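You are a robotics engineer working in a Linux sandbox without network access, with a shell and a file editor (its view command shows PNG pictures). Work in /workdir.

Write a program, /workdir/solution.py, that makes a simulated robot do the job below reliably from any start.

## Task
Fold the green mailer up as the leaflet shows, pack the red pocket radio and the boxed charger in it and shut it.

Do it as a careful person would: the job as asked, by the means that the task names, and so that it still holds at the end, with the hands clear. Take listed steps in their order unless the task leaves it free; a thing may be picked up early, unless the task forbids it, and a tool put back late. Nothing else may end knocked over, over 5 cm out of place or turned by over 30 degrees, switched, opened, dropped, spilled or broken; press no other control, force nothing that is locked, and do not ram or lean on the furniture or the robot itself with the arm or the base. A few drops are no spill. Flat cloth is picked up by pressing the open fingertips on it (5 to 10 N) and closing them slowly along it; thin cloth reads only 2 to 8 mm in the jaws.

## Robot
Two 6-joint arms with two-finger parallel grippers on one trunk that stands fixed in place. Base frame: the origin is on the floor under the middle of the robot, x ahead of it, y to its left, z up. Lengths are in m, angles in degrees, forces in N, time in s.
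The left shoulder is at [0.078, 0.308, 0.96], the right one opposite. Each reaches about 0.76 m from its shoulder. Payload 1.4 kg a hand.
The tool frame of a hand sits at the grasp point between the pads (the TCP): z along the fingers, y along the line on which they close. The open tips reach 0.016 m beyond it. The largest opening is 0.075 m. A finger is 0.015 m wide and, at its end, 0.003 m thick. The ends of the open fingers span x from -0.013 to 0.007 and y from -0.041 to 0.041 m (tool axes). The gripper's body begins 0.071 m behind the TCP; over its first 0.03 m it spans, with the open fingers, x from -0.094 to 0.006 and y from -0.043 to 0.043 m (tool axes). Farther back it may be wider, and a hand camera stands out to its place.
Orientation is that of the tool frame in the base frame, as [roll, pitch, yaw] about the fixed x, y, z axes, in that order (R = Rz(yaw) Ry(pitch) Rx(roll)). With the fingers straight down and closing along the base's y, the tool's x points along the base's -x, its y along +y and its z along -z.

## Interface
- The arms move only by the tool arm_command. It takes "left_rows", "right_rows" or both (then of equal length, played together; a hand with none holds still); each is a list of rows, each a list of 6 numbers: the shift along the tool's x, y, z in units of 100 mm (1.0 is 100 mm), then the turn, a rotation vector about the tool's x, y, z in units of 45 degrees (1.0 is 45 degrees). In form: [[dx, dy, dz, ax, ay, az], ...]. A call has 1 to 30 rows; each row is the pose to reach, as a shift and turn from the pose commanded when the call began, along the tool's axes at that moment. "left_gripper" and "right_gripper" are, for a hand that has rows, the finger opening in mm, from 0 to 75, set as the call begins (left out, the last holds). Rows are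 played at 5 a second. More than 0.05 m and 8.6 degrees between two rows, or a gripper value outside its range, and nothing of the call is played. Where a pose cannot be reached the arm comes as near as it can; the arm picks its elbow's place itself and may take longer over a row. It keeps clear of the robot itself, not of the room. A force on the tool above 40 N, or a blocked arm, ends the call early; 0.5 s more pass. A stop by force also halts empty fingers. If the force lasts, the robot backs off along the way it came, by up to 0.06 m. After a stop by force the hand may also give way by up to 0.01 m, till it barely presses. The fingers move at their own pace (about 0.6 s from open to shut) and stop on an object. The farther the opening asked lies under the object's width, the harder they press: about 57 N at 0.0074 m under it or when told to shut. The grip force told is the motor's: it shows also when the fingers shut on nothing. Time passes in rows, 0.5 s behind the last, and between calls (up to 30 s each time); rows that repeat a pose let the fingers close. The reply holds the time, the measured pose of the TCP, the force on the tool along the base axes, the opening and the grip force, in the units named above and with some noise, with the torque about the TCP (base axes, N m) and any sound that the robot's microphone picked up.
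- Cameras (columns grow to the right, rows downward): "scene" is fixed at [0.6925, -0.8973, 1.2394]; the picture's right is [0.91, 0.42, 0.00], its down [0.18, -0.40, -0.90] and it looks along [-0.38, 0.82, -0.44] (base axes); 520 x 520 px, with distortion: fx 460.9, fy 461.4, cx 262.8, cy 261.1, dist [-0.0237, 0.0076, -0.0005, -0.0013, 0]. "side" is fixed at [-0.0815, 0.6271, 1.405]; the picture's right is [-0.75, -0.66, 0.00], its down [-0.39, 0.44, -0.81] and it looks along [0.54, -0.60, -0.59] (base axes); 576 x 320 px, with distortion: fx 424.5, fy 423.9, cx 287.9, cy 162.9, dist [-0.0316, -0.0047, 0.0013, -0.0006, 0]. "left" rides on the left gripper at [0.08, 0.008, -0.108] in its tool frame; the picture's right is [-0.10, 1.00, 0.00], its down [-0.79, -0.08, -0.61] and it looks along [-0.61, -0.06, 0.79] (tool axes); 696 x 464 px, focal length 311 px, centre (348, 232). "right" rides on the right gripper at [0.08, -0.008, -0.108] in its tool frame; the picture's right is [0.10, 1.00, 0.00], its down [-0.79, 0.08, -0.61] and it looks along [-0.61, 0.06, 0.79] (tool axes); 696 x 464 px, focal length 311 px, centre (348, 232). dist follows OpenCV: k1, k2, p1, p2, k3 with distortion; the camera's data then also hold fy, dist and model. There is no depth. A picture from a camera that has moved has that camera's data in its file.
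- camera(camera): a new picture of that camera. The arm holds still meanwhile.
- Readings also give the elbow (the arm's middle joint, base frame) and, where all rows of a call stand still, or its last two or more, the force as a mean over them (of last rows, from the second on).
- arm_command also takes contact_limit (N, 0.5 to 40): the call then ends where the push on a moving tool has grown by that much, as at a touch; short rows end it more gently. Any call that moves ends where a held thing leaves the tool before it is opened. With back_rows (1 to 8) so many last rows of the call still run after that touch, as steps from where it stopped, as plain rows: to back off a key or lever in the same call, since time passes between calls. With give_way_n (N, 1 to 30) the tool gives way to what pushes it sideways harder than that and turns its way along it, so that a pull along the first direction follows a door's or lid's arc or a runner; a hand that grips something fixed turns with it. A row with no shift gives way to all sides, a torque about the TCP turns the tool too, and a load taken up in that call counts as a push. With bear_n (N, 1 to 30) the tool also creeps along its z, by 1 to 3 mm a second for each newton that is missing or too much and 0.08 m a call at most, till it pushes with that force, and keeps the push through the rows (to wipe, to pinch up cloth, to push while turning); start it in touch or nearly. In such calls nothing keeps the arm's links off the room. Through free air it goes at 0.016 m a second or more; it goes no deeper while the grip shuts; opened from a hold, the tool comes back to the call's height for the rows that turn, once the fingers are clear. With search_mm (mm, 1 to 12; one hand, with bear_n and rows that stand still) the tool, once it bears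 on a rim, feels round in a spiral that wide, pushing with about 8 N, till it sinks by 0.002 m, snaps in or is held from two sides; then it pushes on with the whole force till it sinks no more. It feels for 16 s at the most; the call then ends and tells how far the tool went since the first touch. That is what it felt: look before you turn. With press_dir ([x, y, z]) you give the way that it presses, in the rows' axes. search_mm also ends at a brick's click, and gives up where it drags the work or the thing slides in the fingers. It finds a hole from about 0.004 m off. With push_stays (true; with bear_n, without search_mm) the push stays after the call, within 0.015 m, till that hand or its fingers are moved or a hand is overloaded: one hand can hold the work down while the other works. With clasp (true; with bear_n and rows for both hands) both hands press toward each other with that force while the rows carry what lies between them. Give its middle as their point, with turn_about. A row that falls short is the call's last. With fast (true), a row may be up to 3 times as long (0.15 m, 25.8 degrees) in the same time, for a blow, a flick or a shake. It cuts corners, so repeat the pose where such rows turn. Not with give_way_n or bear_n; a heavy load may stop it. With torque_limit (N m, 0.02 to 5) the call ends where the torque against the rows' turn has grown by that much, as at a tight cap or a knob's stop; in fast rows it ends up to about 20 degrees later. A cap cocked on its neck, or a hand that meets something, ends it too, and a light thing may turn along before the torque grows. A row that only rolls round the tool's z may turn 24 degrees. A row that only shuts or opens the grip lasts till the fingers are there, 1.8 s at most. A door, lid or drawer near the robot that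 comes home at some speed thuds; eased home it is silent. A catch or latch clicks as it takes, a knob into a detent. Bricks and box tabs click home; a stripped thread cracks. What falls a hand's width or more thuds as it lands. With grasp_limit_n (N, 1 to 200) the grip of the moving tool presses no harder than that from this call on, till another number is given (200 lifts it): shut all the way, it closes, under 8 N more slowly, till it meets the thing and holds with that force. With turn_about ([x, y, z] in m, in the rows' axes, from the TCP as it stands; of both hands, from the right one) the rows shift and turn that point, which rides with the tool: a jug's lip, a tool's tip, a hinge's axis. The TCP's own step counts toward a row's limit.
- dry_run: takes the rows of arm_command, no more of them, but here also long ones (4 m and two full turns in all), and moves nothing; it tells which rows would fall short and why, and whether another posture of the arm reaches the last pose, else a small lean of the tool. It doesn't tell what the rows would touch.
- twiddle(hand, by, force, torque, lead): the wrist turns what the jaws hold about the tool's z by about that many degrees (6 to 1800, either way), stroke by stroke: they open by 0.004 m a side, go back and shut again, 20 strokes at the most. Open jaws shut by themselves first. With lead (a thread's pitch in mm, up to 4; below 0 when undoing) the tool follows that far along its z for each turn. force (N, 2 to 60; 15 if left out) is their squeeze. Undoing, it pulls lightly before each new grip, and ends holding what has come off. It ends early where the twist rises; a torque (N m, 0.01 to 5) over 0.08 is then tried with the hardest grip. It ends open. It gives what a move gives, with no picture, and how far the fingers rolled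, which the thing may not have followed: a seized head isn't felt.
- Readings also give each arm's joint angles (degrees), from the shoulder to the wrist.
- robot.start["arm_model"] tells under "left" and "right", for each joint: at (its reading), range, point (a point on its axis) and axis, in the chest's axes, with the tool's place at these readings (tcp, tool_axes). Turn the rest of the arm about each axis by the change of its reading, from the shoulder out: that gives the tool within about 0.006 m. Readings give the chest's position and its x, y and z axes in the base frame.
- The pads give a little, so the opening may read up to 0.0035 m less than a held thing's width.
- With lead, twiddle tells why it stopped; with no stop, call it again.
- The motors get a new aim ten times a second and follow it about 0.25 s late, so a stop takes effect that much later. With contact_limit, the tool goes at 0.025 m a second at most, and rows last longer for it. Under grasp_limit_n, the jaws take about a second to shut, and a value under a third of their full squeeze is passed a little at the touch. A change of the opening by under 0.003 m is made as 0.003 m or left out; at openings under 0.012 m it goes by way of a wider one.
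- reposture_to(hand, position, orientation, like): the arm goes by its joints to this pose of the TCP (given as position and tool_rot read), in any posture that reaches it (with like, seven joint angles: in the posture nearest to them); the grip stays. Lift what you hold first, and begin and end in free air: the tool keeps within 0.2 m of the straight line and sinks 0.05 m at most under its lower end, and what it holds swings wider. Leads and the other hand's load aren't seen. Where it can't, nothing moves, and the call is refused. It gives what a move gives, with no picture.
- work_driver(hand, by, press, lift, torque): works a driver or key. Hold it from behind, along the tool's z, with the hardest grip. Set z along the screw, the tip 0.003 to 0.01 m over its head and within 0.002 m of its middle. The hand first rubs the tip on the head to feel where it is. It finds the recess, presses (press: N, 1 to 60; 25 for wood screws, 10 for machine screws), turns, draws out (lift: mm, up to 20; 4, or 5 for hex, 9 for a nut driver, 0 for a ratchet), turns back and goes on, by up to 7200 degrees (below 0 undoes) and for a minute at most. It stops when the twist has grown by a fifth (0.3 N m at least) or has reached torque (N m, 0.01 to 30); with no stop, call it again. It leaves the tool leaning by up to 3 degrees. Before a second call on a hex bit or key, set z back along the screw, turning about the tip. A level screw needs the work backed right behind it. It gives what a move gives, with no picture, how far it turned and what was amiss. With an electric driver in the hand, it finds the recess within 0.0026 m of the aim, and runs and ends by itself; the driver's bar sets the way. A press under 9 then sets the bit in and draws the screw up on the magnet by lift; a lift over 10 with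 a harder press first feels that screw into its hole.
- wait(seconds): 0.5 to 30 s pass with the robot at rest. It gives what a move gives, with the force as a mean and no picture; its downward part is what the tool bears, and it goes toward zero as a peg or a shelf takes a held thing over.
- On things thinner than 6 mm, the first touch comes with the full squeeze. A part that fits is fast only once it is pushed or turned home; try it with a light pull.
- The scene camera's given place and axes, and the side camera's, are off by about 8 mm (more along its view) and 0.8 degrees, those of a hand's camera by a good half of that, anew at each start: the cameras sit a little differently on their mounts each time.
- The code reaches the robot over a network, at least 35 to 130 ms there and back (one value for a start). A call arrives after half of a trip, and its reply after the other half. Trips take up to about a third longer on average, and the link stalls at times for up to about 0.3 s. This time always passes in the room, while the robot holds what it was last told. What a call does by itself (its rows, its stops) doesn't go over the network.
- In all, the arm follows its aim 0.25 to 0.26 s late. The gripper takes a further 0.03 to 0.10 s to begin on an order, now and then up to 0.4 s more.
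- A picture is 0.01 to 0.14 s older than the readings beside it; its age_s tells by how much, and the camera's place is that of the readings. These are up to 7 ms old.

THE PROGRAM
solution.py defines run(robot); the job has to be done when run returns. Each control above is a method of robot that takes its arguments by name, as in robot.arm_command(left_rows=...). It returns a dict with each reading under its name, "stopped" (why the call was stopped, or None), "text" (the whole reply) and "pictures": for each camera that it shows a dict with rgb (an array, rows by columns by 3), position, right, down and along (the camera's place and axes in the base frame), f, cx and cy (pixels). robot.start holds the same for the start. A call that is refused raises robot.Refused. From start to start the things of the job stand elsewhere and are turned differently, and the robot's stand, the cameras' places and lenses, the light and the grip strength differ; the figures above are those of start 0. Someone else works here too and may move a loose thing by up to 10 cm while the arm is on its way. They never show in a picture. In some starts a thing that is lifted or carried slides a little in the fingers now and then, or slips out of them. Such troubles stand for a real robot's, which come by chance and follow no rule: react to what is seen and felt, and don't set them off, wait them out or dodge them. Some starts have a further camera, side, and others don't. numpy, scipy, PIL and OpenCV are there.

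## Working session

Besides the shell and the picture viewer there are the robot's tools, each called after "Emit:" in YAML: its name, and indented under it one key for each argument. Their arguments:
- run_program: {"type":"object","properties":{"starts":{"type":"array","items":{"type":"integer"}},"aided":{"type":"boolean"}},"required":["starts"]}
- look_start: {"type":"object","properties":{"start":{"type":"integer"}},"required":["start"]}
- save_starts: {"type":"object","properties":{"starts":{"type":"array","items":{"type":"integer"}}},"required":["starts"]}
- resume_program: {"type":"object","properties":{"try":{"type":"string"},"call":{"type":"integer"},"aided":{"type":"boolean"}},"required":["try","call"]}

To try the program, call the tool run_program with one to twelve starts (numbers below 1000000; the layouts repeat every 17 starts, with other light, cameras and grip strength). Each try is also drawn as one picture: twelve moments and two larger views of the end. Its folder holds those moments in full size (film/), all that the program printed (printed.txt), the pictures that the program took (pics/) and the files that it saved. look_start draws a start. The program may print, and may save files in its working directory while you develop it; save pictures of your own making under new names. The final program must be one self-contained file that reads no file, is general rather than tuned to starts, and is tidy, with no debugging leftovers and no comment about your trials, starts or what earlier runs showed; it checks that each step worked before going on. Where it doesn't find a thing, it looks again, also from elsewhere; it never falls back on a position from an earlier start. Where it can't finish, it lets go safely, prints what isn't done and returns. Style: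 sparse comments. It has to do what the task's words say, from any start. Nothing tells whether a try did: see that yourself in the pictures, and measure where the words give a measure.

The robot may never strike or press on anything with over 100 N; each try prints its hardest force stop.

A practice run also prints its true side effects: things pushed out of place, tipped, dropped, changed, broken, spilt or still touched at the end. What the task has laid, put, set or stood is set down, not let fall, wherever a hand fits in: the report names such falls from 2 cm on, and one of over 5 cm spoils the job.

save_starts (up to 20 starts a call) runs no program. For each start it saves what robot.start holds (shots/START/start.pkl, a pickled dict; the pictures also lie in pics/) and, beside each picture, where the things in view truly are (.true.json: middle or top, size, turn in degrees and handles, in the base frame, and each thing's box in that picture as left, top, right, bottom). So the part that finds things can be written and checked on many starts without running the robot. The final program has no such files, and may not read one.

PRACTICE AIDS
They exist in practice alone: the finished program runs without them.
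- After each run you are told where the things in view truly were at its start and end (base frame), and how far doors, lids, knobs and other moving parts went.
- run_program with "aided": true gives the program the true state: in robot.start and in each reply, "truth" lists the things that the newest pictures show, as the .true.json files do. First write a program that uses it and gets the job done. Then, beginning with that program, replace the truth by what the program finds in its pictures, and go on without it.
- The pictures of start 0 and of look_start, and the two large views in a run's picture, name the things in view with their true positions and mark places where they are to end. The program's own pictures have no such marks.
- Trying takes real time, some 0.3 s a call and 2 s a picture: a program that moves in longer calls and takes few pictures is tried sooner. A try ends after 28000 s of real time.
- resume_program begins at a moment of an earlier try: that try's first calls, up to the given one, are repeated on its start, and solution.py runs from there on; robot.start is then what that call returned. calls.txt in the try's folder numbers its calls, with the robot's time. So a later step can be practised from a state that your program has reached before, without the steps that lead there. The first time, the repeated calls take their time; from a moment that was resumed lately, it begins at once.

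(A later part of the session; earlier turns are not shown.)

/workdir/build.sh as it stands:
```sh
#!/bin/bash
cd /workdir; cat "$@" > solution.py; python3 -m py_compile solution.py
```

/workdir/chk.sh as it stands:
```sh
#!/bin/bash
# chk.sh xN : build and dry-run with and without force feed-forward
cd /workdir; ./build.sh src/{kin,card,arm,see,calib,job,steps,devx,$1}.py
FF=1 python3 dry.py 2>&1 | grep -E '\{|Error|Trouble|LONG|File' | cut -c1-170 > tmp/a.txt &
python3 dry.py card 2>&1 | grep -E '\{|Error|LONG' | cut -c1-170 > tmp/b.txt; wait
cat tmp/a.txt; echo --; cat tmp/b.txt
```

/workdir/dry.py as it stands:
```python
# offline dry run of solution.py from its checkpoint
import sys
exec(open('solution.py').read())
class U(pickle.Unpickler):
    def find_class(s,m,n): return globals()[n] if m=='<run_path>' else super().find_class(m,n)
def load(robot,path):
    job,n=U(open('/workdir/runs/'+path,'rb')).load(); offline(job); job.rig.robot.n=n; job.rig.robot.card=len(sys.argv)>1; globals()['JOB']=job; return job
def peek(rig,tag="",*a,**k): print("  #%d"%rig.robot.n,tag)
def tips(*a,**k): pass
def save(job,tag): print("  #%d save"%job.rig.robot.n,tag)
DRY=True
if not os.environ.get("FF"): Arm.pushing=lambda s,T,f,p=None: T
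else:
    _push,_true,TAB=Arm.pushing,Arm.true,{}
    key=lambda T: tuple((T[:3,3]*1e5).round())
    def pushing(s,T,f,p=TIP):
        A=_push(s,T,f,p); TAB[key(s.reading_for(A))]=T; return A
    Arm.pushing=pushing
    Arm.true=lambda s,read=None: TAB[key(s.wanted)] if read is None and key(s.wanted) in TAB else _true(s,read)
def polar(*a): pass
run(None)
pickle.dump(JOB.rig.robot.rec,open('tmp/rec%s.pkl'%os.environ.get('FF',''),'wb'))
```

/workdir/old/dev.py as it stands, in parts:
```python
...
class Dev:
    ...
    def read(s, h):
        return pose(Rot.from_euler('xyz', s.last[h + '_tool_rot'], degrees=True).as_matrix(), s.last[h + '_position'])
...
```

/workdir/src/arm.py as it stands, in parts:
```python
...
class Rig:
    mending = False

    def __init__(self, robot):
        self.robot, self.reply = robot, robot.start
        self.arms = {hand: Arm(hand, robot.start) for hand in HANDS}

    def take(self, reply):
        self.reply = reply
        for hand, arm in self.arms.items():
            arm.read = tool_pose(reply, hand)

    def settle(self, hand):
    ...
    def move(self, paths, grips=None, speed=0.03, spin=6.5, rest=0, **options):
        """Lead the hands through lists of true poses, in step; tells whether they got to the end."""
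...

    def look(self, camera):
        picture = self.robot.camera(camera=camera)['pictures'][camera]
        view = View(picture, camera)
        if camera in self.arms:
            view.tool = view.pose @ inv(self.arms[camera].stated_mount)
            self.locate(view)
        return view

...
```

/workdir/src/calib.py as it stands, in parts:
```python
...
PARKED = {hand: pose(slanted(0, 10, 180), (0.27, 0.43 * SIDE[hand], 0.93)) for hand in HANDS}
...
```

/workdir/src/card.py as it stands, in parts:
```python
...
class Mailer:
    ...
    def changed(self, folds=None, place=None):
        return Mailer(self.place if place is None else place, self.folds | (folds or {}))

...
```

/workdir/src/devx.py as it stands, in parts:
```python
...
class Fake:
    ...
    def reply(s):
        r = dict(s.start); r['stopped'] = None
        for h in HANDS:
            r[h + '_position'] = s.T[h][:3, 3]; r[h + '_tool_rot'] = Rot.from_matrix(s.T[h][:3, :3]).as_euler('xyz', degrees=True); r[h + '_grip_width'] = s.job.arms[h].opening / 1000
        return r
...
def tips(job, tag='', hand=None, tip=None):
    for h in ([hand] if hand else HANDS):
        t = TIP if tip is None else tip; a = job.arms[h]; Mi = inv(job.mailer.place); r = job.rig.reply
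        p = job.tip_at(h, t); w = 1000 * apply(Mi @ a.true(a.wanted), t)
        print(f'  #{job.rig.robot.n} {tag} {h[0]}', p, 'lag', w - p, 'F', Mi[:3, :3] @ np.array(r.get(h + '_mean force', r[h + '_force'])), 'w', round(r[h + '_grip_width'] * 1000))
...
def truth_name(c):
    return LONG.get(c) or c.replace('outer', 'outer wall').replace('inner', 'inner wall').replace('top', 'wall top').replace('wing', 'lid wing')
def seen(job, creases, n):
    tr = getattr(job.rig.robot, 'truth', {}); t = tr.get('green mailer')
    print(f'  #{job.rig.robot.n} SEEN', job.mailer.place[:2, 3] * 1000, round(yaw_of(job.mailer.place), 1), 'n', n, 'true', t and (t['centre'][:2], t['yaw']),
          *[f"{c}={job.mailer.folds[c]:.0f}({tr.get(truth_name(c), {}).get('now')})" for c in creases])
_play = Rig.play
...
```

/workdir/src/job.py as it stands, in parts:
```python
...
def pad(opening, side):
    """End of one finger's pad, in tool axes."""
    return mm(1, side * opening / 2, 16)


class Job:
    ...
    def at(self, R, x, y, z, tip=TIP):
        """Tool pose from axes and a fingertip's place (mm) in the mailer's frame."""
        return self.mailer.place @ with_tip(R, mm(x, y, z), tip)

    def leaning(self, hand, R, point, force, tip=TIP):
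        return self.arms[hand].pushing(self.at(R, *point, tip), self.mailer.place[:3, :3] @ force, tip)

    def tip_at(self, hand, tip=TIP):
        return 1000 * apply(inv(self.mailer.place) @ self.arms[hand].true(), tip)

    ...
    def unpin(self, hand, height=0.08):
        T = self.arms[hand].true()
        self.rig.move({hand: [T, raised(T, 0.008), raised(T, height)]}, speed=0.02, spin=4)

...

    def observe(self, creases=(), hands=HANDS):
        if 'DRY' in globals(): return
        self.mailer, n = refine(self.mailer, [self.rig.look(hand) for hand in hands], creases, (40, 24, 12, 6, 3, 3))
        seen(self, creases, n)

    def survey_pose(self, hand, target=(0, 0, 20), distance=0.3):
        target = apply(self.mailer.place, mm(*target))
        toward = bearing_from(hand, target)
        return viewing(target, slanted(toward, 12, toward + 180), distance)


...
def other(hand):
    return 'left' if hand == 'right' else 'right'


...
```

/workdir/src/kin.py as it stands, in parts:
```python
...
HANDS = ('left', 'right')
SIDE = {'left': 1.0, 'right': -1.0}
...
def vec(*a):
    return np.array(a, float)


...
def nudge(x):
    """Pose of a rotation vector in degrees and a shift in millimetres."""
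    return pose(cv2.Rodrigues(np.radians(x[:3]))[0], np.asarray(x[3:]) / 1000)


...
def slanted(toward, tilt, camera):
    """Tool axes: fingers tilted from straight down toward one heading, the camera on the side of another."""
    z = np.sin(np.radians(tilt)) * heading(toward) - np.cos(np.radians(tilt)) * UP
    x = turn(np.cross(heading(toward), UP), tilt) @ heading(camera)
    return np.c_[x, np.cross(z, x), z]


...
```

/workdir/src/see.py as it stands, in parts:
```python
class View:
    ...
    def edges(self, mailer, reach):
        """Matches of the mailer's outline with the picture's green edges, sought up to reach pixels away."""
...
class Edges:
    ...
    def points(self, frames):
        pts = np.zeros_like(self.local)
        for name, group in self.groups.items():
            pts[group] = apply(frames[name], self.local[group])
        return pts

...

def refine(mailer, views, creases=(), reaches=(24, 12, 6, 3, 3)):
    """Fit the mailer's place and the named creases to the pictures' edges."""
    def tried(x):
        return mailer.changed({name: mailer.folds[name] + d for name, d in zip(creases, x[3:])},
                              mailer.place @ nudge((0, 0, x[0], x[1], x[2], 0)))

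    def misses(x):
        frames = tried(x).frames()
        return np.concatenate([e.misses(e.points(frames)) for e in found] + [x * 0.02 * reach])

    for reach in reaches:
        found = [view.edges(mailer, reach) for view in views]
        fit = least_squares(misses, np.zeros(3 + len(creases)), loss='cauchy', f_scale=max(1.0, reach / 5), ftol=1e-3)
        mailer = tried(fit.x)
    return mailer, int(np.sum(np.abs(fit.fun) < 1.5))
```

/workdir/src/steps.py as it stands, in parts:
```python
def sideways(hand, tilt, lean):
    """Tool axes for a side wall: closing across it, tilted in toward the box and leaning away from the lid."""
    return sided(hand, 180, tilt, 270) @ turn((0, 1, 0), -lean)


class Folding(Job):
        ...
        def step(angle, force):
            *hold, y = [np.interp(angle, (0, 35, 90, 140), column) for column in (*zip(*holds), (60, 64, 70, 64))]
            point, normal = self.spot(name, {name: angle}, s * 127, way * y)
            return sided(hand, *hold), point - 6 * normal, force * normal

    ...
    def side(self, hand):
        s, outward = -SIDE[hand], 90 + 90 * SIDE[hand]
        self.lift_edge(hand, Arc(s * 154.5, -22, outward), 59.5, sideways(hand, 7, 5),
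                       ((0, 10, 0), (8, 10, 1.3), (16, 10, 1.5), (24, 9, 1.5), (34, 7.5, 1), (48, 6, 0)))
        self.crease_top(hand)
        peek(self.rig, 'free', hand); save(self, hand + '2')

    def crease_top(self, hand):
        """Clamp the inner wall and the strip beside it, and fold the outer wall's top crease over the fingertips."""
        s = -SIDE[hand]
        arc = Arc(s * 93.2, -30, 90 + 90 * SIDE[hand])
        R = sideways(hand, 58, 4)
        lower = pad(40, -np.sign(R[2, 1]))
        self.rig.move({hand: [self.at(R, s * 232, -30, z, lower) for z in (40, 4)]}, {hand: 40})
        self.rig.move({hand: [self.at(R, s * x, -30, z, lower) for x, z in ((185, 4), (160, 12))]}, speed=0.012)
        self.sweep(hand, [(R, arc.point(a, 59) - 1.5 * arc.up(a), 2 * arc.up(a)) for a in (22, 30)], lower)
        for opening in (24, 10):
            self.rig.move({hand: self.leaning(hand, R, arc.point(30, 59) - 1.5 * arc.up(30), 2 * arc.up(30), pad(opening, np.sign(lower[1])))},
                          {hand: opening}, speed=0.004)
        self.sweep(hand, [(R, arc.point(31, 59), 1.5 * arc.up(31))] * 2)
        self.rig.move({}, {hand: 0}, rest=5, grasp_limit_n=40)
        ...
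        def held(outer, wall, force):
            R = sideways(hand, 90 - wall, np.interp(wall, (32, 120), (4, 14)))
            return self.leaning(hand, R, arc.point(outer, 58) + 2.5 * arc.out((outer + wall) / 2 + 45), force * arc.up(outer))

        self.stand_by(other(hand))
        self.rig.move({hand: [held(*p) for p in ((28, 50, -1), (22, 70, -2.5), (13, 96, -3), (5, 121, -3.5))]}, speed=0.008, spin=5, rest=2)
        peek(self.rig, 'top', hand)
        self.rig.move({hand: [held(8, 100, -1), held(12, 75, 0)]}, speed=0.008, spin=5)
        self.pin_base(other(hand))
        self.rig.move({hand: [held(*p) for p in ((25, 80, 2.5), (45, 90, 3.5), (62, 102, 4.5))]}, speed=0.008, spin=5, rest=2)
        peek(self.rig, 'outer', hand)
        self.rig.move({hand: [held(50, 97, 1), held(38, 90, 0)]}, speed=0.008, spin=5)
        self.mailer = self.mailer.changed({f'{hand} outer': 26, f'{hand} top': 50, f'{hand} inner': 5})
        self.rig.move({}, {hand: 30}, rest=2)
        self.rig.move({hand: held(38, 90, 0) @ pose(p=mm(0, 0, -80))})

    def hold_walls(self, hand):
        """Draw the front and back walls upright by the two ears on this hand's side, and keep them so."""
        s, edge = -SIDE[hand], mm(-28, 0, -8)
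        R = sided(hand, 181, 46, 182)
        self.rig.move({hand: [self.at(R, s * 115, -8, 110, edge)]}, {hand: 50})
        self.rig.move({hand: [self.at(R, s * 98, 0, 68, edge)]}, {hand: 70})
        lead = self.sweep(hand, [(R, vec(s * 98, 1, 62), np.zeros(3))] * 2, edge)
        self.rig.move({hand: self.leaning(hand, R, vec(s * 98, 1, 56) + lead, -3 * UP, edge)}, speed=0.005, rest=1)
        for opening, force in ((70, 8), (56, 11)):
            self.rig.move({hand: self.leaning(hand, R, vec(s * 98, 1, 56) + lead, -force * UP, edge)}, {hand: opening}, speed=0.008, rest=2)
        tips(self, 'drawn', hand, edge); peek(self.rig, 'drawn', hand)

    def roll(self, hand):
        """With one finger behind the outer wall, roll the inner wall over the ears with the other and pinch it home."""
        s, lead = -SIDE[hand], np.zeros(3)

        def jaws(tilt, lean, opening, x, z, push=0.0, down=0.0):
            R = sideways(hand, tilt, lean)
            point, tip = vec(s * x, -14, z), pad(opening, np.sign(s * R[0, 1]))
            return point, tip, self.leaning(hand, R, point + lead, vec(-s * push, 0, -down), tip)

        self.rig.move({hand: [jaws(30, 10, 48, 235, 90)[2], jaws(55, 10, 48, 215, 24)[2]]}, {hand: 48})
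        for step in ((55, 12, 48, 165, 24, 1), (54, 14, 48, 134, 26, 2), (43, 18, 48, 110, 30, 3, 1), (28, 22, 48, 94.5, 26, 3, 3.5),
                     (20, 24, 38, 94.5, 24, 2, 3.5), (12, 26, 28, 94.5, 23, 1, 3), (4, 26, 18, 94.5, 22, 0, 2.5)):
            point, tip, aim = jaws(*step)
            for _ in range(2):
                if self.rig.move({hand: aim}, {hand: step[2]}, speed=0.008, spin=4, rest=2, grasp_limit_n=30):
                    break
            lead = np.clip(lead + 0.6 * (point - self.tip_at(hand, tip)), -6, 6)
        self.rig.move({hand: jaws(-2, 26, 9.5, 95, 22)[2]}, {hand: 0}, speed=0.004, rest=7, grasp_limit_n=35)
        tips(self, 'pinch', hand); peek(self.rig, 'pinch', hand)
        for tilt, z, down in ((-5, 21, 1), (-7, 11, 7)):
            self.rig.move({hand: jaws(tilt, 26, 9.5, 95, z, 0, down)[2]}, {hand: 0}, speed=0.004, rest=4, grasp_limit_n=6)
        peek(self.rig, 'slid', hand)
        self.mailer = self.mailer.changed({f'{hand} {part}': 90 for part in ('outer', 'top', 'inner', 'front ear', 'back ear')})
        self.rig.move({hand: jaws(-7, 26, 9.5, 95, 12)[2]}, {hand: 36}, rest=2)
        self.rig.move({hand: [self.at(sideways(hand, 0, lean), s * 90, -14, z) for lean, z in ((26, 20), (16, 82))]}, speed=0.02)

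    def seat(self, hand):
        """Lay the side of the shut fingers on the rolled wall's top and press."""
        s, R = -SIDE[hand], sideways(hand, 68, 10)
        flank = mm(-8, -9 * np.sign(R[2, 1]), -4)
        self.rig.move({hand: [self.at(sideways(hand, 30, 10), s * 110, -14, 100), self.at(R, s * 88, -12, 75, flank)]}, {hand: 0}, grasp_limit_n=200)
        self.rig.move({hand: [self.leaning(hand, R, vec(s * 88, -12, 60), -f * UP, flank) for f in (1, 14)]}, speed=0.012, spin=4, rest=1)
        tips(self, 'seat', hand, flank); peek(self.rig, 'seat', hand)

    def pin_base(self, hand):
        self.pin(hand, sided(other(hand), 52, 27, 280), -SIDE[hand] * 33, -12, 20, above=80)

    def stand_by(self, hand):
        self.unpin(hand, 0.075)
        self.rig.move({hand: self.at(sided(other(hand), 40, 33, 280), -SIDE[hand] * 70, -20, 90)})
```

Emit:
resume_program:
  try: "037_start13"
  call: 215
  aided: true

```text
start 13: the program ran to its end; ended at 477 s after 61 calls; force stops 0; side effects: order box right side is still touched; order box right inner is still touched; order box left front ear is still touched; picture: runs/048_start13/film.png
truly, at the start (base frame, m): green mailer middle [0.395, -0.043, 0.741], turned 150.0 degrees; red pocket radio middle [0.375, -0.462, 0.749], turned -123.0 degrees; green mailer inside top [0.393, -0.046, 0.743], turned 150.0 degrees; boxed charger middle [0.438, 0.331, 0.748], turned -108.0 degrees; green mailer right front ear middle [0.338, 0.082, 0.741], turned to -0.0 degrees (shut 90.0, open 0.0); green mailer right wall top middle [0.261, 0.035, 0.741], turned to -0.0 degrees (shut 90.0, open 0.0); green mailer right outer wall middle [0.289, 0.019, 0.741], turned to -0.0 degrees (shut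 90.0, open 0.0); green mailer right inner wall middle [0.234, 0.051, 0.741], turned to -0.0 degrees (shut 90.0, open 0.0); green mailer front wall middle [0.436, 0.026, 0.741], turned to 0.0 degrees (shut 90.0, open 0.0); green mailer right back ear middle [0.258, -0.054, 0.741], turned to 0.0 degrees (shut 90.0, open 0.0); green mailer lid middle [0.314, -0.18, 0.741], turned to -0.0 degrees (shut 90.0, open 0.0); green mailer back wall middle [0.354, -0.112, 0.741], turned to -0.0 degrees (shut 90.0, open 0.0); green mailer right lid wing middle [0.225, -0.129, 0.741], turned to 0.0 degrees (shut 90.0, open 0.0); green mailer tuck flap middle [0.276, -0.245, 0.741], turned to -0.0 degrees (shut 90.0, open 0.0); green mailer left lid wing middle [0.403, -0.233, 0.741], turned to 0.0 degrees (shut 90.0, open 0.0); green mailer left back ear middle [0.452, -0.168, 0.741], turned to 0.0 degrees (shut 90.0, open 0.0)
truly, at the end (base frame, m): green mailer middle [0.389, -0.03, 0.743], turned -89.0 degrees; red pocket radio middle [0.375, -0.462, 0.749], turned -123.0 degrees; green mailer inside top [0.393, -0.03, 0.745], turned -89.0 degrees; boxed charger middle [0.438, 0.331, 0.748], turned -108.0 degrees; green mailer right front ear middle [0.356, -0.121, 0.774], turned to 89.5 degrees (shut 90.0, open 0.0); green mailer right inner wall middle [0.39, -0.117, 0.776], turned to 109.6 degrees (shut 90.0, open 0.0); green mailer right outer wall middle [0.39, -0.123, 0.773], turned to 89.9 degrees (shut 90.0, open 0.0); green mailer right wall top middle [0.389, -0.12, 0.803], turned to 70.5 degrees (shut 90.0, open 0.0); green mailer left front ear middle [0.354, 0.061, 0.772], turned to 86.9 degrees (shut 90.0, open 0.0); green mailer right back ear middle [0.424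, -0.12, 0.775], turned to 89.7 degrees (shut 90.0, open 0.0); green mailer left back ear middle [0.421, 0.064, 0.773], turned to 81.1 degrees (shut 90.0, open 0.0); green mailer left outer wall middle [0.387, 0.092, 0.742], turned to 0.9 degrees (shut 90.0, open 0.0); green mailer front wall middle [0.333, -0.031, 0.771], turned to 80.9 degrees (shut 90.0, open 0.0); green mailer left lid wing middle [0.456, 0.075, 0.849], turned to 0.1 degrees (shut 90.0, open 0.0); green mailer back wall middle [0.445, -0.029, 0.772], turned to 80.5 degrees (shut 90.0, open 0.0); green mailer left wall top middle [0.387, 0.124, 0.742], turned to 0.1 degrees (shut 90.0, open 0.0)
truly, parts that move: green mailer right front ear turns from 90 (shut) to 0 (open) degrees: -0 at the start, -0 to 122.9 on the way, 89.5 at the end; green mailer right wall top turns from 90 (shut) to 0 (open) degrees: -0 at the start, -0 to 108 on the way, 70.5 at the end; green mailer right outer wall turns from 90 (shut) to 0 (open) degrees: -0 at the start, -0 to 93.3 on the way, 89.9 at the end; green mailer right inner wall turns from 90 (shut) to 0 (open) degrees: -0 at the start, -2.3 to 109.6 on the way, 109.6 at the end; green mailer front wall turns from 90 (shut) to 0 (open) degrees: 0 at the start, 0 to 82.7 on the way, 80.9 at the end; green mailer right back ear turns from 90 (shut) to 0 (open) degrees: 0 at the start, 0 to 118.8 on the way, 89.7 at the end; green mailer lid turns from 90 (shut) to 0 (open) degrees: -0 at the start, -1.3 to -0 on the way, -0.8 at the end; green mailer back wall turns from 90 (shut) to 0 (open) degrees: -0 at the start, -0 to 83.2 on the way, 80.5 at the end
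  #223 lift r59 slip-0 r [194.2 -23.7  48.3] lag [-24.8   3.4  -0.4] F [ 4.3 -0.9  0.8] w 46
  #224 lifted M[0.381, -0.033, 0.741] y-91.0 t0 riw=15 lfe=86 fw=81 rwt=32 lbe=81 bw=83 row=1 rfe=86 rbe=80
  #234 r59 a28 r [145.1 -29.4  29.5] lag [-4.4 -1.   6.4] F [0.4 0.3 0. ] w 2
  #235 clamped M[0.384, -0.03, 0.741] y-89.0 t0 rwt=7 riw=-2 lfe=86 row=27 fw=81 rfe=86 lbe=81 bw=82 rbe=80 li=-1
  #239 top M[0.376, -0.029, 0.748] y-86.0 t7 rwt=108 riw=6 row=7 rfe=88 lfe=86 lbe=81 rbe=80 li=-1 fw=81 bw=79
  #244 outer M[0.386, -0.032, 0.744] y-91.0 t3 rwt=36 riw=-1 rfe=86 fw=81 lfe=86 row=66 lbe=81 rbe=82 low=1 bw=78
  #248 free M[0.386, -0.032, 0.741] y-91.0 t0 fw=81 lfe=86 lbe=81 low=1 bw=78 rwt=53 rfe=86 row=31 li=-1
CK right2 call 248
  #257 drawn l [-96.8  -7.4  55.7] lag [-20.1 -14.3 -37.2] F [-0.6 -0.2 11.5] w 56
  #258 drawn M[0.386, -0.034, 0.742] y-91.0 t0 lfe=86 lbe=81 low=1 fw=83 bw=78 rwt=53 rfe=86 li=-1 row=30
  #264 STOP stopped in row 5 (right hand): the held thing left the tool; the commanded pose is now the measured 
  #265 STOP stopped (right hand): the held thing left the tool; the commanded pose is now the measured one
  #270 STOP stopped in row 4 (right hand): the held thing left the tool; the commanded pose is now the measured 
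  #275 pinch r [ 88.1 -12.3  23. ] lag [7.5 2.9 0.5] F [ 0.2 -1.5  0.1] w 9
  #276 pinch M[0.389, -0.03, 0.743] y-89.0 t1 rfe=90 riw=110 row=90 rwt=70 lfe=87 rbe=90 lbe=81 low=1 fw=81 bw=80
MOVED
```

```bash
cd /workdir; python3 - <<'EOF'
s=open('src/steps.py').read()
s=s.replace("R = sideways(hand, 58, 4)\n","R = sideways(hand, 57, 11)\n")
s=s.replace("R = sideways(hand, 90 - wall, np.interp(wall, (32, 120), (4, 14)))","R = sideways(hand, 90 - wall, 11)")
s=s.replace("{f'{hand} outer': 26, f'{hand} top': 50, f'{hand} inner': 5}","{f'{hand} outer': 30, f'{hand} top': 53}")
open('src/steps.py','w').write(s)
EOF
cat > src/x8.py <<'EOF'
def run(robot):
    job = load(robot, '037_start13/ck_ears.pkl'); rig = job.rig; job.__class__ = Folding; rig.watch = False
    job.side('right')
    job.roll('right')
    job.unpin('left', 0.11); rig.move({'left': PARKED['left']}); peek(rig, 'right done', 'right'); save(job, 'right')
EOF
./chk.sh x8 | grep -v -E "^ *#[0-9]+ \{'[lr]:(right|left) (inner|top|front ear)': -?[0-9]+(, '[lr]:(right|left) (inner|top)': -?[0-9]+)?\}"
```

```text
--
  #236 {'r:tuck': 0, 'r:lid': -1, 'r:right front ear': -1}
  #237 {'r:lid': 3, 'r:tuck': 0}
  #247 {'r:right outer': 3, 'r:right top': 0, 'r:right inner': -1}
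  #252 {'r:right front ear': 1, 'where': (7, [-75.0, -89.0, -163.0], [-100.0, 75.0, -166.0]), 'hands': 19}
  #253 {'r:right front ear': -1, 'where': (4, [-75.0, -89.0, -163.0], [-99.0, 76.0, -168.0]), 'hands': 10}
  #254 {'r:right front ear': -1, 'where': (1, [-78.0, -86.0, -149.0], [-99.0, 76.0, -168.0]), 'hands': 2}
  #255 {'where': (0, [-75.0, -89.0, -163.0], [-101.0, 73.0, -183.0]), 'hands': 2}
  #256 {'where': (0, [-78.0, -86.0, -149.0], [-100.0, 75.0, -167.0]), 'hands': 15}
```

```bash
cd /workdir; python3 - <<'EOF'
s=open('src/steps.py').read()
s=s.replace("R = sideways(hand, 57, 11)\n","R = sideways(hand, 57, 15)\n")
s=s.replace("R = sideways(hand, 90 - wall, 11)","R = sideways(hand, 90 - wall, 15)")
s=s.replace("""            point, tip, aim = jaws(*step)
""","""            point, tip, aim = jaws(*step)
            if step[2] == 28:
                self.stand_by(other(hand))
""")
open('src/steps.py','w').write(s)
EOF
sed -i "s/job.unpin('left', 0.11); rig.move/rig.move/" src/x8.py
./chk.sh x8 | grep -v -E "^ *#[0-9]+ \{'[lr]:(right|left) (inner|top|front ear)': -?[0-9]+(, '[lr]:(right|left) (inner|top)': -?[0-9]+)?\}"
```

```text
  #225 {'rtable': 8}
--
  #225 {'rtable': 8}
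  #236 {'r:front': 2, 'r:right front ear': -1}
  #247 {'r:right outer': 3, 'r:right top': 0, 'r:right inner': -1}
```

Emit:
resume_program:
  try: "037_start13"
  call: 215
  aided: true

```text
start 13: the program ran to its end; ended at 467 s after 52 calls; force stops 0; side effects: none; picture: runs/049_start13/film.png
truly, at the start (base frame, m): green mailer middle [0.395, -0.043, 0.741], turned 150.0 degrees; red pocket radio middle [0.375, -0.462, 0.749], turned -123.0 degrees; green mailer inside top [0.393, -0.046, 0.743], turned 150.0 degrees; boxed charger middle [0.438, 0.331, 0.748], turned -108.0 degrees; green mailer right front ear middle [0.338, 0.082, 0.741], turned to -0.0 degrees (shut 90.0, open 0.0); green mailer right wall top middle [0.261, 0.035, 0.741], turned to -0.0 degrees (shut 90.0, open 0.0); green mailer right outer wall middle [0.289, 0.019, 0.741], turned to -0.0 degrees (shut 90.0, open 0.0); green mailer right inner wall middle [0.234, 0.051, 0.741], turned to -0.0 degrees (shut 90.0, open 0.0); green mailer front wall middle [0.436, 0.026, 0.741], turned to 0.0 degrees (shut 90.0, open 0.0); green mailer right back ear middle [0.258, -0.054, 0.741], turned to 0.0 degrees (shut 90.0, open 0.0); green mailer lid middle [0.314, -0.18, 0.741], turned to -0.0 degrees (shut 90.0, open 0.0); green mailer back wall middle [0.354, -0.112, 0.741], turned to -0.0 degrees (shut 90.0, open 0.0); green mailer right lid wing middle [0.225, -0.129, 0.741], turned to 0.0 degrees (shut 90.0, open 0.0); green mailer tuck flap middle [0.276, -0.245, 0.741], turned to -0.0 degrees (shut 90.0, open 0.0); green mailer left lid wing middle [0.403, -0.233, 0.741], turned to 0.0 degrees (shut 90.0, open 0.0); green mailer left back ear middle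 [0.452, -0.168, 0.741], turned to 0.0 degrees (shut 90.0, open 0.0)
truly, at the end (base frame, m): green mailer middle [0.378, -0.031, 0.741], turned -90.0 degrees; red pocket radio middle [0.375, -0.462, 0.749], turned -123.0 degrees; green mailer inside top [0.382, -0.031, 0.743], turned -90.0 degrees; boxed charger middle [0.438, 0.331, 0.748], turned -108.0 degrees; green mailer right wall top middle [0.378, -0.12, 0.801], turned to 72.2 degrees (shut 90.0, open 0.0); green mailer right inner wall middle [0.378, -0.117, 0.773], turned to 106.7 degrees (shut 90.0, open 0.0); green mailer right front ear middle [0.345, -0.121, 0.772], turned to 89.8 degrees (shut 90.0, open 0.0); green mailer right outer wall middle [0.378, -0.124, 0.771], turned to 90.3 degrees (shut 90.0, open 0.0); green mailer right back ear middle [0.411, -0.121, 0.772], turned to 89.8 degrees (shut 90.0, open 0.0); green mailer right lid wing middle [0.446, -0.134, 0.848], turned to 0.1 degrees (shut 90.0, open 0.0); green mailer front wall middle [0.322, -0.031, 0.77], turned to 81.6 degrees (shut 90.0, open 0.0); green mailer lid middle [0.446, -0.031, 0.848], turned to -0.8 degrees (shut 90.0, open 0.0); green mailer back wall middle [0.434, -0.031, 0.77], turned to 81.5 degrees (shut 90.0, open 0.0); green mailer tuck flap middle [0.459, -0.031, 0.922], turned to -1.1 degrees (shut 90.0, open 0.0); green mailer left front ear middle [0.345, 0.061, 0.772], turned to 85.4 degrees (shut 90.0, open 0.0); green mailer left back ear middle [0.412, 0.063, 0.772], turned to 81.0 degrees (shut 90.0, open 0.0)
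truly, parts that move: green mailer right front ear turns from 90 (shut) to 0 (open) degrees: -0 at the start, -0 to 92.1 on the way, 89.8 at the end; green mailer right wall top turns from 90 (shut) to 0 (open) degrees: -0 at the start, -0 to 91 on the way, 72.2 at the end; green mailer right outer wall turns from 90 (shut) to 0 (open) degrees: -0 at the start, -0 to 90.4 on the way, 90.3 at the end; green mailer right inner wall turns from 90 (shut) to 0 (open) degrees: -0 at the start, -1.7 to 109.4 on the way, 106.7 at the end; green mailer front wall turns from 90 (shut) to 0 (open) degrees: 0 at the start, 0 to 81.6 on the way, 81.6 at the end; green mailer right back ear turns from 90 (shut) to 0 (open) degrees: 0 at the start, 0 to 96.4 on the way, 89.8 at the end; green mailer lid turns from 90 (shut) to 0 (open) degrees: -0 at the start, -1.3 to -0 on the way, -0.8 at the end; green mailer back wall turns from 90 (shut) to 0 (open) degrees: -0 at the start, -0 to 83.2 on the way, 81.5 at the end
  #223 lift r59 slip0 r [193.8 -24.5  48.7] lag [-24.4   3.5  -0.5] F [ 3.3 -0.1  0.4] w 46
  #224 lifted M[0.381, -0.033, 0.741] y-91.0 t0 riw=15 lfe=86 fw=81 rwt=32 lbe=81 bw=83 row=1 rfe=86 rbe=80
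  #234 r59 a29 r [145.  -29.2  30. ] lag [-4.2 -1.2  6.2] F [-0.2  0.2  0. ] w 2
  #235 clamped M[0.382, -0.032, 0.741] y-90.0 t0 rwt=7 riw=-2 lfe=86 row=28 fw=81 rfe=86 lbe=81 bw=82 rbe=80 li=-1
  #239 top M[0.377, -0.032, 0.742] y-88.0 t0 rwt=91 riw=16 row=15 rfe=86 lfe=86 rbe=80 lbe=81 fw=81 li=-1
  #244 outer M[0.379, -0.032, 0.741] y-90.0 t0 rwt=33 riw=1 rfe=86 fw=81 row=67 lfe=86 lbe=81 rbe=84 bw=80
  #248 free M[0.379, -0.032, 0.741] y-90.0 t0 fw=81 lfe=86 lbe=81 bw=80 riw=1 rwt=48 rfe=86 row=31 li=-1
CK right2 call 248
  #259 pinch r [ 92.4 -14.8  20.1] lag [1.9 1.  0.3] F [ 1.  -1.1  0.3] w 9
  #260 pinch M[0.377, -0.036, 0.743] y-91.0 t1 rfe=90 row=90 riw=109 rwt=71 rbe=90 lfe=86 lbe=81 fw=82 low=1 bw=81
  #263 slid M[0.378, -0.03, 0.741] y-90.0 t0 row=90 riw=107 rfe=90 rwt=73 rbe=90 lfe=86 lbe=81 fw=82 low=1 bw=81
  #267 right done M[0.378, -0.031, 0.741] y-90.0 t0 rwt=72 riw=107 rfe=90 row=90 rbe=90 fw=82 li=-1 bw=82 tf=-1 lfe=85 lbe=81
CK right call 267
```

```bash
cd /workdir; cat > src/x8.py <<'EOF'
def run(robot):
    job = load(robot, '049_start13/ck_right.pkl'); rig = job.rig; job.__class__ = Folding; rig.watch = False
    job.seat('right'); job.unpin('right', 0.04); peek(rig, 'seated', 'right')
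    job.stand_by('right'); job.pin_base('right')
    job.side('left'); job.roll('left'); job.seat('left'); job.unpin('left', 0.08)
    rig.move({h: job.survey_pose(h, (-SIDE[h] * 60, -20, 20)) for h in HANDS}, {'left': 75, 'right': 75})
    peek(rig, 'done', 'left'); peek(rig, 'done', 'right'); save(job, 'box')
EOF
./chk.sh x8 | grep -v -E "^ *#[0-9]+ \{'[lr]:(right|left) (inner|top|front ear)': -?[0-9]+(, '[lr]:(right|left) (inner|top)': -?[0-9]+)?\}"
```

```text
  #284 {'ltable': 8}
  #285 {'ltable': 8}
--
  #269 {'r:right outer': 2, 'r:right top': 1, 'r:right inner': 1}
  #270 {'r:right outer': 2, 'r:right top': 1, 'r:right inner': 1}
  #274 {'r:right outer': 4}
  #284 {'ltable': 8}
  #285 {'ltable': 8}
  #295 {'l:front': 2, 'l:left front ear': -1}
  #298 {'r:right outer': 4}
  #306 {'l:left outer': 3, 'l:left top': -1, 'l:left inner': -1}
  #319 {'l:left outer': 2, 'l:left top': 1, 'l:left inner': 1}
  #320 {'l:left outer': 2, 'l:left top': 1, 'l:left inner': 1}
```

Emit:
resume_program:
  try: "049_start13"
  call: 267
  aided: true

```text
start 13: the program ran to its end; ended at 576 s after 66 calls; force stops 0; side effects: none; picture: runs/050_start13/film.png
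truly, at the start (base frame, m): green mailer middle [0.395, -0.043, 0.741], turned 150.0 degrees; red pocket radio middle [0.375, -0.462, 0.749], turned -123.0 degrees; green mailer inside top [0.393, -0.046, 0.743], turned 150.0 degrees; boxed charger middle [0.438, 0.331, 0.748], turned -108.0 degrees; green mailer right front ear middle [0.338, 0.082, 0.741], turned to -0.0 degrees (shut 90.0, open 0.0); green mailer right wall top middle [0.261, 0.035, 0.741], turned to -0.0 degrees (shut 90.0, open 0.0); green mailer right outer wall middle [0.289, 0.019, 0.741], turned to -0.0 degrees (shut 90.0, open 0.0); green mailer right inner wall middle [0.234, 0.051, 0.741], turned to -0.0 degrees (shut 90.0, open 0.0); green mailer front wall middle [0.436, 0.026, 0.741], turned to 0.0 degrees (shut 90.0, open 0.0); green mailer right back ear middle [0.258, -0.054, 0.741], turned to 0.0 degrees (shut 90.0, open 0.0); green mailer lid middle [0.314, -0.18, 0.741], turned to -0.0 degrees (shut 90.0, open 0.0); green mailer back wall middle [0.354, -0.112, 0.741], turned to -0.0 degrees (shut 90.0, open 0.0); green mailer right lid wing middle [0.225, -0.129, 0.741], turned to 0.0 degrees (shut 90.0, open 0.0); green mailer tuck flap middle [0.276, -0.245, 0.741], turned to -0.0 degrees (shut 90.0, open 0.0); green mailer left lid wing middle [0.403, -0.233, 0.741], turned to 0.0 degrees (shut 90.0, open 0.0); green mailer left back ear middle [0.452, -0.168, 0.741], turned to 0.0 degrees (shut 90.0, open 0.0)
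truly, at the end (base frame, m): green mailer middle [0.422, -0.058, 0.741], turned -95.0 degrees; red pocket radio middle [0.375, -0.462, 0.749], turned -123.0 degrees; green mailer inside top [0.426, -0.059, 0.743], turned -95.0 degrees; boxed charger middle [0.438, 0.331, 0.748], turned -108.0 degrees; green mailer right front ear middle [0.384, -0.146, 0.77], turned to 89.4 degrees (shut 90.0, open 0.0); green mailer right wall top middle [0.414, -0.148, 0.8], turned to 83.8 degrees (shut 90.0, open 0.0); green mailer left front ear middle [0.4, 0.035, 0.77], turned to 85.8 degrees (shut 90.0, open 0.0); green mailer left inner wall middle [0.43, 0.043, 0.799], turned to 70.9 degrees (shut 90.0, open 0.0); green mailer left wall top middle [0.433, 0.071, 0.79], turned to 46.2 degrees (shut 90.0, open 0.0); green mailer front wall middle [0.369, -0.054, 0.77], turned to 88.0 degrees (shut 90.0, open 0.0); green mailer right inner wall middle [0.414, -0.144, 0.772], turned to 95.4 degrees (shut 90.0, open 0.0); green mailer right outer wall middle [0.414, -0.152, 0.771], turned to 89.5 degrees (shut 90.0, open 0.0); green mailer right lid wing middle [0.469, -0.166, 0.85], turned to 0.1 degrees (shut 90.0, open 0.0); green mailer left outer wall middle [0.431, 0.053, 0.764], turned to 51.0 degrees (shut 90.0, open 0.0); green mailer left lid wing middle [0.486, 0.04, 0.85], turned to 0.1 degrees (shut 90.0, open 0.0); green mailer tuck flap middle [0.482, -0.063, 0.924], turned to -1.1 degrees (shut 90.0, open 0.0)
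truly, parts that move: green mailer right front ear turns from 90 (shut) to 0 (open) degrees: -0 at the start, -0 to 92.1 on the way, 89.4 at the end; green mailer right wall top turns from 90 (shut) to 0 (open) degrees: -0 at the start, -0 to 91 on the way, 83.8 at the end; green mailer right outer wall turns from 90 (shut) to 0 (open) degrees: -0 at the start, -0 to 90.5 on the way, 89.5 at the end; green mailer right inner wall turns from 90 (shut) to 0 (open) degrees: -0 at the start, -1.7 to 109.4 on the way, 95.4 at the end; green mailer front wall turns from 90 (shut) to 0 (open) degrees: 0 at the start, 0 to 88 on the way, 88 at the end; green mailer right back ear turns from 90 (shut) to 0 (open) degrees: 0 at the start, 0 to 96.4 on the way, 89.4 at the end; green mailer lid turns from 90 (shut) to 0 (open) degrees: -0 at the start, -1.3 to -0 on the way, -0.8 at the end; green mailer back wall turns from 90 (shut) to 0 (open) degrees: -0 at the start, -0 to 83.2 on the way, 83.1 at the end
  #269 seat r [ 87.7 -14.3  61.4] lag [ 11.8 -14.3 -41.8] F [ 0.1  1.7 14.5] w 0
  #270 seat M[0.378, -0.031, 0.741] y-90.0 t0 rwt=75 rfe=90 riw=104 row=90 rbe=90 fw=82 bw=82 li=-1 tf=-1 lfe=85 lbe=81
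  #272 seated M[0.378, -0.031, 0.741] y-90.0 t0 rwt=74 rfe=90 riw=105 row=90 rbe=90 fw=82 li=-1 bw=82 tf=-1 lfe=85 lbe=81
  #284 lift r62 slip6 l [-190.3  -21.3   51.5] lag [21.3  5.8  1. ] F [-2.3 -0.1  0.7] w 46
  #285 lifted M[0.379, -0.03, 0.741] y-90.0 t0 liw=15 riw=105 rfe=89 row=90 fw=82 rwt=74 lwt=39 rbe=89 bw=82 low=3 lfe=85 lbe=81
  #295 r59 a29 l [-145.2  -31.9   30. ] lag [3.9 1.  5.5] F [-0.6  1.4  0.1] w 2
  #296 clamped M[0.379, -0.029, 0.741] y-90.0 t0 lwt=4 liw=-1 riw=105 rfe=89 row=90 low=31 fw=82 lfe=85 rwt=74 rbe=89 bw=82 lbe=81
  #300 top M[0.381, -0.031, 0.743] y-91.0 t2 lwt=111 liw=2 low=9 rwt=74 lfe=87 rfe=89 riw=105 row=90 lbe=81 rbe=89 fw=82
  #305 outer M[0.381, -0.033, 0.741] y-89.0 t0 lwt=31 lfe=86 riw=105 fw=82 rfe=89 low=70 row=90 rwt=74 rbe=89 lbe=85 bw=82
  #309 free M[0.381, -0.032, 0.741] y-89.0 t0 riw=105 fw=82 rfe=89 row=90 rwt=74 rbe=89 bw=82 lwt=55 lfe=86 low=33
CK left2 call 309
  #320 pinch l [-78.4 -10.7  27.4] lag [-17.9  -6.4  -9.4] F [-0.9 -0.2  2.8] w 18
  #321 pinch M[0.382, -0.039, 0.743] y-90.0 t1 lfe=89 liw=78 low=89 lwt=87 lbe=89 rwt=74 rfe=89 riw=105 row=90 fw=83 rbe=89
  #324 slid M[0.381, -0.037, 0.741] y-90.0 t0 lfe=91 liw=83 low=90 lwt=82 lbe=91 rwt=74 rfe=89 riw=105 row=90 fw=83 rbe=89
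  #327 heard: click
  #328 seat l [-100.3   22.1   32.6] lag [ -4.  -55.9 -17.9] F [8.7 3.3 7. ] w 18
  #329 seat M[0.411, -0.045, 0.799] y-97.0 t38 lfe=89 liw=122 low=90 lwt=43 rfe=90 rwt=83 riw=97 row=90 lbe=89 fw=83 rbe=90
  #332 done M[0.422, -0.058, 0.741] y-95.0 t0 rfe=89 rwt=84 lfe=86 liw=71 lwt=46 fw=88 riw=95 row=90 low=51 rbe=89
  #333 done M[0.422, -0.058, 0.741] y-95.0 t0 rfe=89 rwt=84 lfe=86 liw=71 lwt=46 fw=88 riw=95 row=90 low=51 rbe=89
CK box call 333
```

```bash
cd /workdir; python3 - <<'EOF'
s=open('src/see.py').read()
a=s.index("def refine(")
s=s[:a]+'''def refine(mailer, views, doubts, reaches=(30, 18, 10, 6, 3, 3)):
    """Fit the mailer's place, and the creases whose doubt in degrees is given, to the pictures' edges."""
    def tried(x):
        return mailer.changed({name: mailer.folds[name] + d for name, d in zip(doubts, x[3:])},
                              mailer.place @ nudge((0, 0, x[0], x[1], x[2], 0)))

    def misses(x):
        frames = tried(x).frames()
        px = np.concatenate([e.misses(e.points(frames)) for e in found]) / max(1.0, reach / 5)
        return np.r_[np.sign(px) * np.sqrt(np.log1p(px * px)), 2 * x / spread]

    x, spread = np.zeros(3 + len(doubts)), vec(6, 15, 15, *doubts.values())
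    for reach in reaches:
        found = [view.edges(tried(x), reach) for view in views]
        fit = least_squares(misses, x, ftol=1e-3, max_nfev=12)
        x = fit.x
    return tried(x), int(np.sum(np.abs(fit.fun[:-len(x)]) < 1.1))
'''
open('src/see.py','w').write(s)
s=open('src/job.py').read()
a=s.index("    def observe("); b=s.index("    def survey_pose")
s=s[:a]+'''    def observe(self, doubts=None, hands=HANDS):
        if 'DRY' in globals(): return
        doubts = {name: 3 for name, angle in self.mailer.folds.items() if angle} | (doubts or {})
        self.mailer, n = refine(self.mailer, [self.rig.look(hand) for hand in hands], doubts)
        seen(self, doubts, n)

'''+s[b:]
open('src/job.py','w').write(s)
s=open('src/arm.py').read()
s=s.replace("        self.robot, self.reply = robot, robot.start\n","        self.robot, self.reply, self.clicks = robot, robot.start, 0\n")
s=s.replace("        self.reply = reply\n        for hand","        self.reply = reply\n        self.clicks += 'heard: click' in reply['text']\n        for hand")
s=s.replace("    mending = False\n\n","    mending = False\n    clicks = 0\n\n")
s=s.replace("    def look(self, camera):","    def width(self, hand):\n        return 1000 * self.reply[hand + '_grip_width']\n\n    def look(self, camera):")
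open('src/arm.py','w').write(s)
s=open('src/devx.py').read()
s=s.replace('''*[f"{c}={job.mailer.folds[c]:.0f}({tr.get(truth_name(c), {}).get('now')})" for c in creases])''','''*[f"{''.join(w[0] for w in c.split())}={job.mailer.folds[c]:.0f}/{tr.get(truth_name(c), {}).get('now', -99):.0f}" for c in creases])''')
open('src/devx.py','w').write(s)

s=open('src/steps.py').read()
a=s.index("    def roll(self"); b=s.index("    def seat(self")
s=s[:a]+'''    def roll(self, hand):
        """With one finger behind the outer wall, roll the inner wall over the ears with the other and pinch it home."""
        s, lead, clicks = -SIDE[hand], np.zeros(3), self.rig.clicks

        def jaws(tilt, lean, opening, x, z, push=0.0, down=0.0):
            R = sideways(hand, tilt, lean)
            point, tip = vec(s * (x + max(0, -tilt) * (58 - z) / 57), -12, z), pad(opening, np.sign(s * R[0, 1]))
            return point, tip, self.leaning(hand, R, point + lead, vec(-s * push, 0, -down), tip)

        def go(steps, opening, force, rest=2):
            for _ in range(3):
                if self.rig.move({hand: [jaws(*step)[2] for step in steps]}, {hand: opening}, speed=0.008, spin=3, rest=rest, grasp_limit_n=force):
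                    return
                steps = steps[-1:]

        self.rig.move({hand: [jaws(30, 10, 48, 235, 90)[2], jaws(55, 10, 48, 222, 24)[2]]}, {hand: 48})
        for step in ((55, 12, 48, 165, 24, 1), (54, 14, 48, 134, 26, 2), (43, 18, 48, 110, 30, 3, 1), (28, 22, 48, 94.5, 26, 3, 3.5),
                     (19, 24, 40, 94.5, 23, 2, 3.5), (8, 26, 33, 94.5, 19, 1, 3)):
            go([step], step[2], 30)
            point, tip, _ = jaws(*step)
            lead = np.clip(lead + 0.6 * (point - self.tip_at(hand, tip)), -6, 6)
        for _ in range(4):
            go([(-8, 26, 30, 94.5, 15, 0, 1.5)], 30, 30)
            tips(self, 'low', hand); peek(self.rig, 'low', hand)
            go([(-8, 26, 22, 94.5, 15), (-5, 26, 18, 94.5, 15), (-2, 26, 13, 94.5, 15), (1, 26, 9.5, 94.5, 15)], 0, 35, 5)
            tips(self, 'pinch', hand); peek(self.rig, 'pinch', hand)
            if self.rig.width(hand) < 12:
                go([(0, 26, 9.5, 94.5, 15)], 0, 6, 3)
                go([(-4, 26, 9.5, 94.5, 8, 0, 6)], 0, 6, 3)
                go([(-2, 26, 14, 94.5, 10)], 16, 6)
                peek(self.rig, 'slid', hand)
            if self.rig.clicks > clicks:
                break
        self.mailer = self.mailer.changed({f'{hand} {part}': 90 for part in ('outer', 'top', 'inner', 'front ear', 'back ear')})
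        self.rig.move({hand: self.at(sideways(hand, 0, 26), s * 90, -12, 14)}, {hand: 36}, rest=1, grasp_limit_n=200)
        self.rig.move({hand: [self.at(sideways(hand, 0, lean), s * 90, -14, z) for lean, z in ((26, 20), (16, 82))]}, speed=0.02)

'''+s[b:]
s=s.replace("""        peek(self.rig, 'free', hand); save(self, hand + '2')
""","""        self.rig.move({hand: self.survey_pose(hand, (s * 110, -20, 20), 0.28)})
        self.observe({f'{hand} outer': 6, f'{hand} top': 8, f'{hand} inner': 4}, [hand])
        save(self, hand + '2')
""")
open('src/steps.py','w').write(s)
EOF
cat > src/x8.py <<'EOF'
def run(robot):
    job = load(robot, '037_start13/ck_ears.pkl'); rig = job.rig; job.__class__ = Folding; rig.watch = False
    job.unpin('left', 0.11); rig.move({'left': PARKED['left']}); job.pin_base('right')
    job.side('left'); job.stand_by('right'); job.hold_walls('right'); job.roll('left'); job.seat('left')
    job.unpin('right', 0.05); rig.move({'right': [job.at(slanted(180, 40, 180), 150, -20, 130), PARKED['right']]}); peek(rig, 'left done', 'left'); save(job, 'left')
EOF
./chk.sh x8 | grep -v -E "^ *#[0-9]+ \{'[lr]:(right|left) (inner|top|front ear)': -?[0-9]+(, '[lr]:(right|left) (inner|top)': -?[0-9]+)?\}"
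```

```text
  #229 {'ltable': 8}
  #230 {'ltable': 8}
--
  #218 {'r:right wing': -1}
  #229 {'ltable': 8}
  #230 {'ltable': 8}
  #240 {'l:front': 2, 'l:left front ear': -1}
  #252 {'r:right wing': 1}
  #253 {'r:right front ear': 2, 'r:right back ear': 2, 'r:right wing': 0}
  #254 {'r:right wing': 4}
  #255 {'r:right front ear': 1, 'r:right back ear': 0, 'r:right wing': -1}
  #256 {'r:right front ear': 1, 'r:right back ear': 0, 'r:right wing': -1}
  #257 {'r:right front ear': 0, 'r:right back ear': -1}
  #261 {'l:left outer': 3, 'l:left top': -1, 'l:left inner': -1}
  #288 {'l:left outer': 2, 'l:left top': 1, 'l:left inner': 1}
  #289 {'r:right front ear': 0, 'r:right back ear': -1, 'r:right wing': 4}
```

```bash
cd /workdir; sed -i "s/R = sided(hand, 181, 46, 182)/R = sided(hand, 173, 46, 173)/" src/steps.py; sed -i "s/job.pin_base('right')/job.stand_by('right'); job.pin_base('right')/" src/x8.py; python3 - <<'EOF'
s=open('/workdir/src/steps.py').read()
s=s.replace("        self.unpin(hand, 0.075)\n","        self.unpin(hand, max(0.01, 0.08 - self.tip_at(hand)[2] / 1000))\n")
open('/workdir/src/steps.py','w').write(s)
EOF
./chk.sh x8 | grep -v -E "^ *#[0-9]+ \{'[lr]:(right|left) (inner|top|front ear)': -?[0-9]+(, '[lr]:(right|left) (inner|top)': -?[0-9]+)?\}"
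```

```text
  #231 {'ltable': 8}
  #232 {'ltable': 8}
--
  #231 {'ltable': 8}
  #232 {'ltable': 8}
  #242 {'l:front': 2, 'l:left front ear': -1}
  #255 {'r:right front ear': 2, 'r:right wing': 4}
  #257 {'r:right front ear': 1, 'r:right back ear': 1, 'r:right wing': 3}
  #258 {'r:right front ear': 1, 'r:right back ear': 1, 'r:right wing': 3}
  #259 {'r:right front ear': 1, 'r:right back ear': 1}
  #263 {'l:left outer': 3, 'l:left top': -1, 'l:left inner': -1}
  #290 {'l:left outer': 2, 'l:left top': 1, 'l:left inner': 1}
  #291 {'r:right front ear': 2, 'r:right back ear': 0}
```

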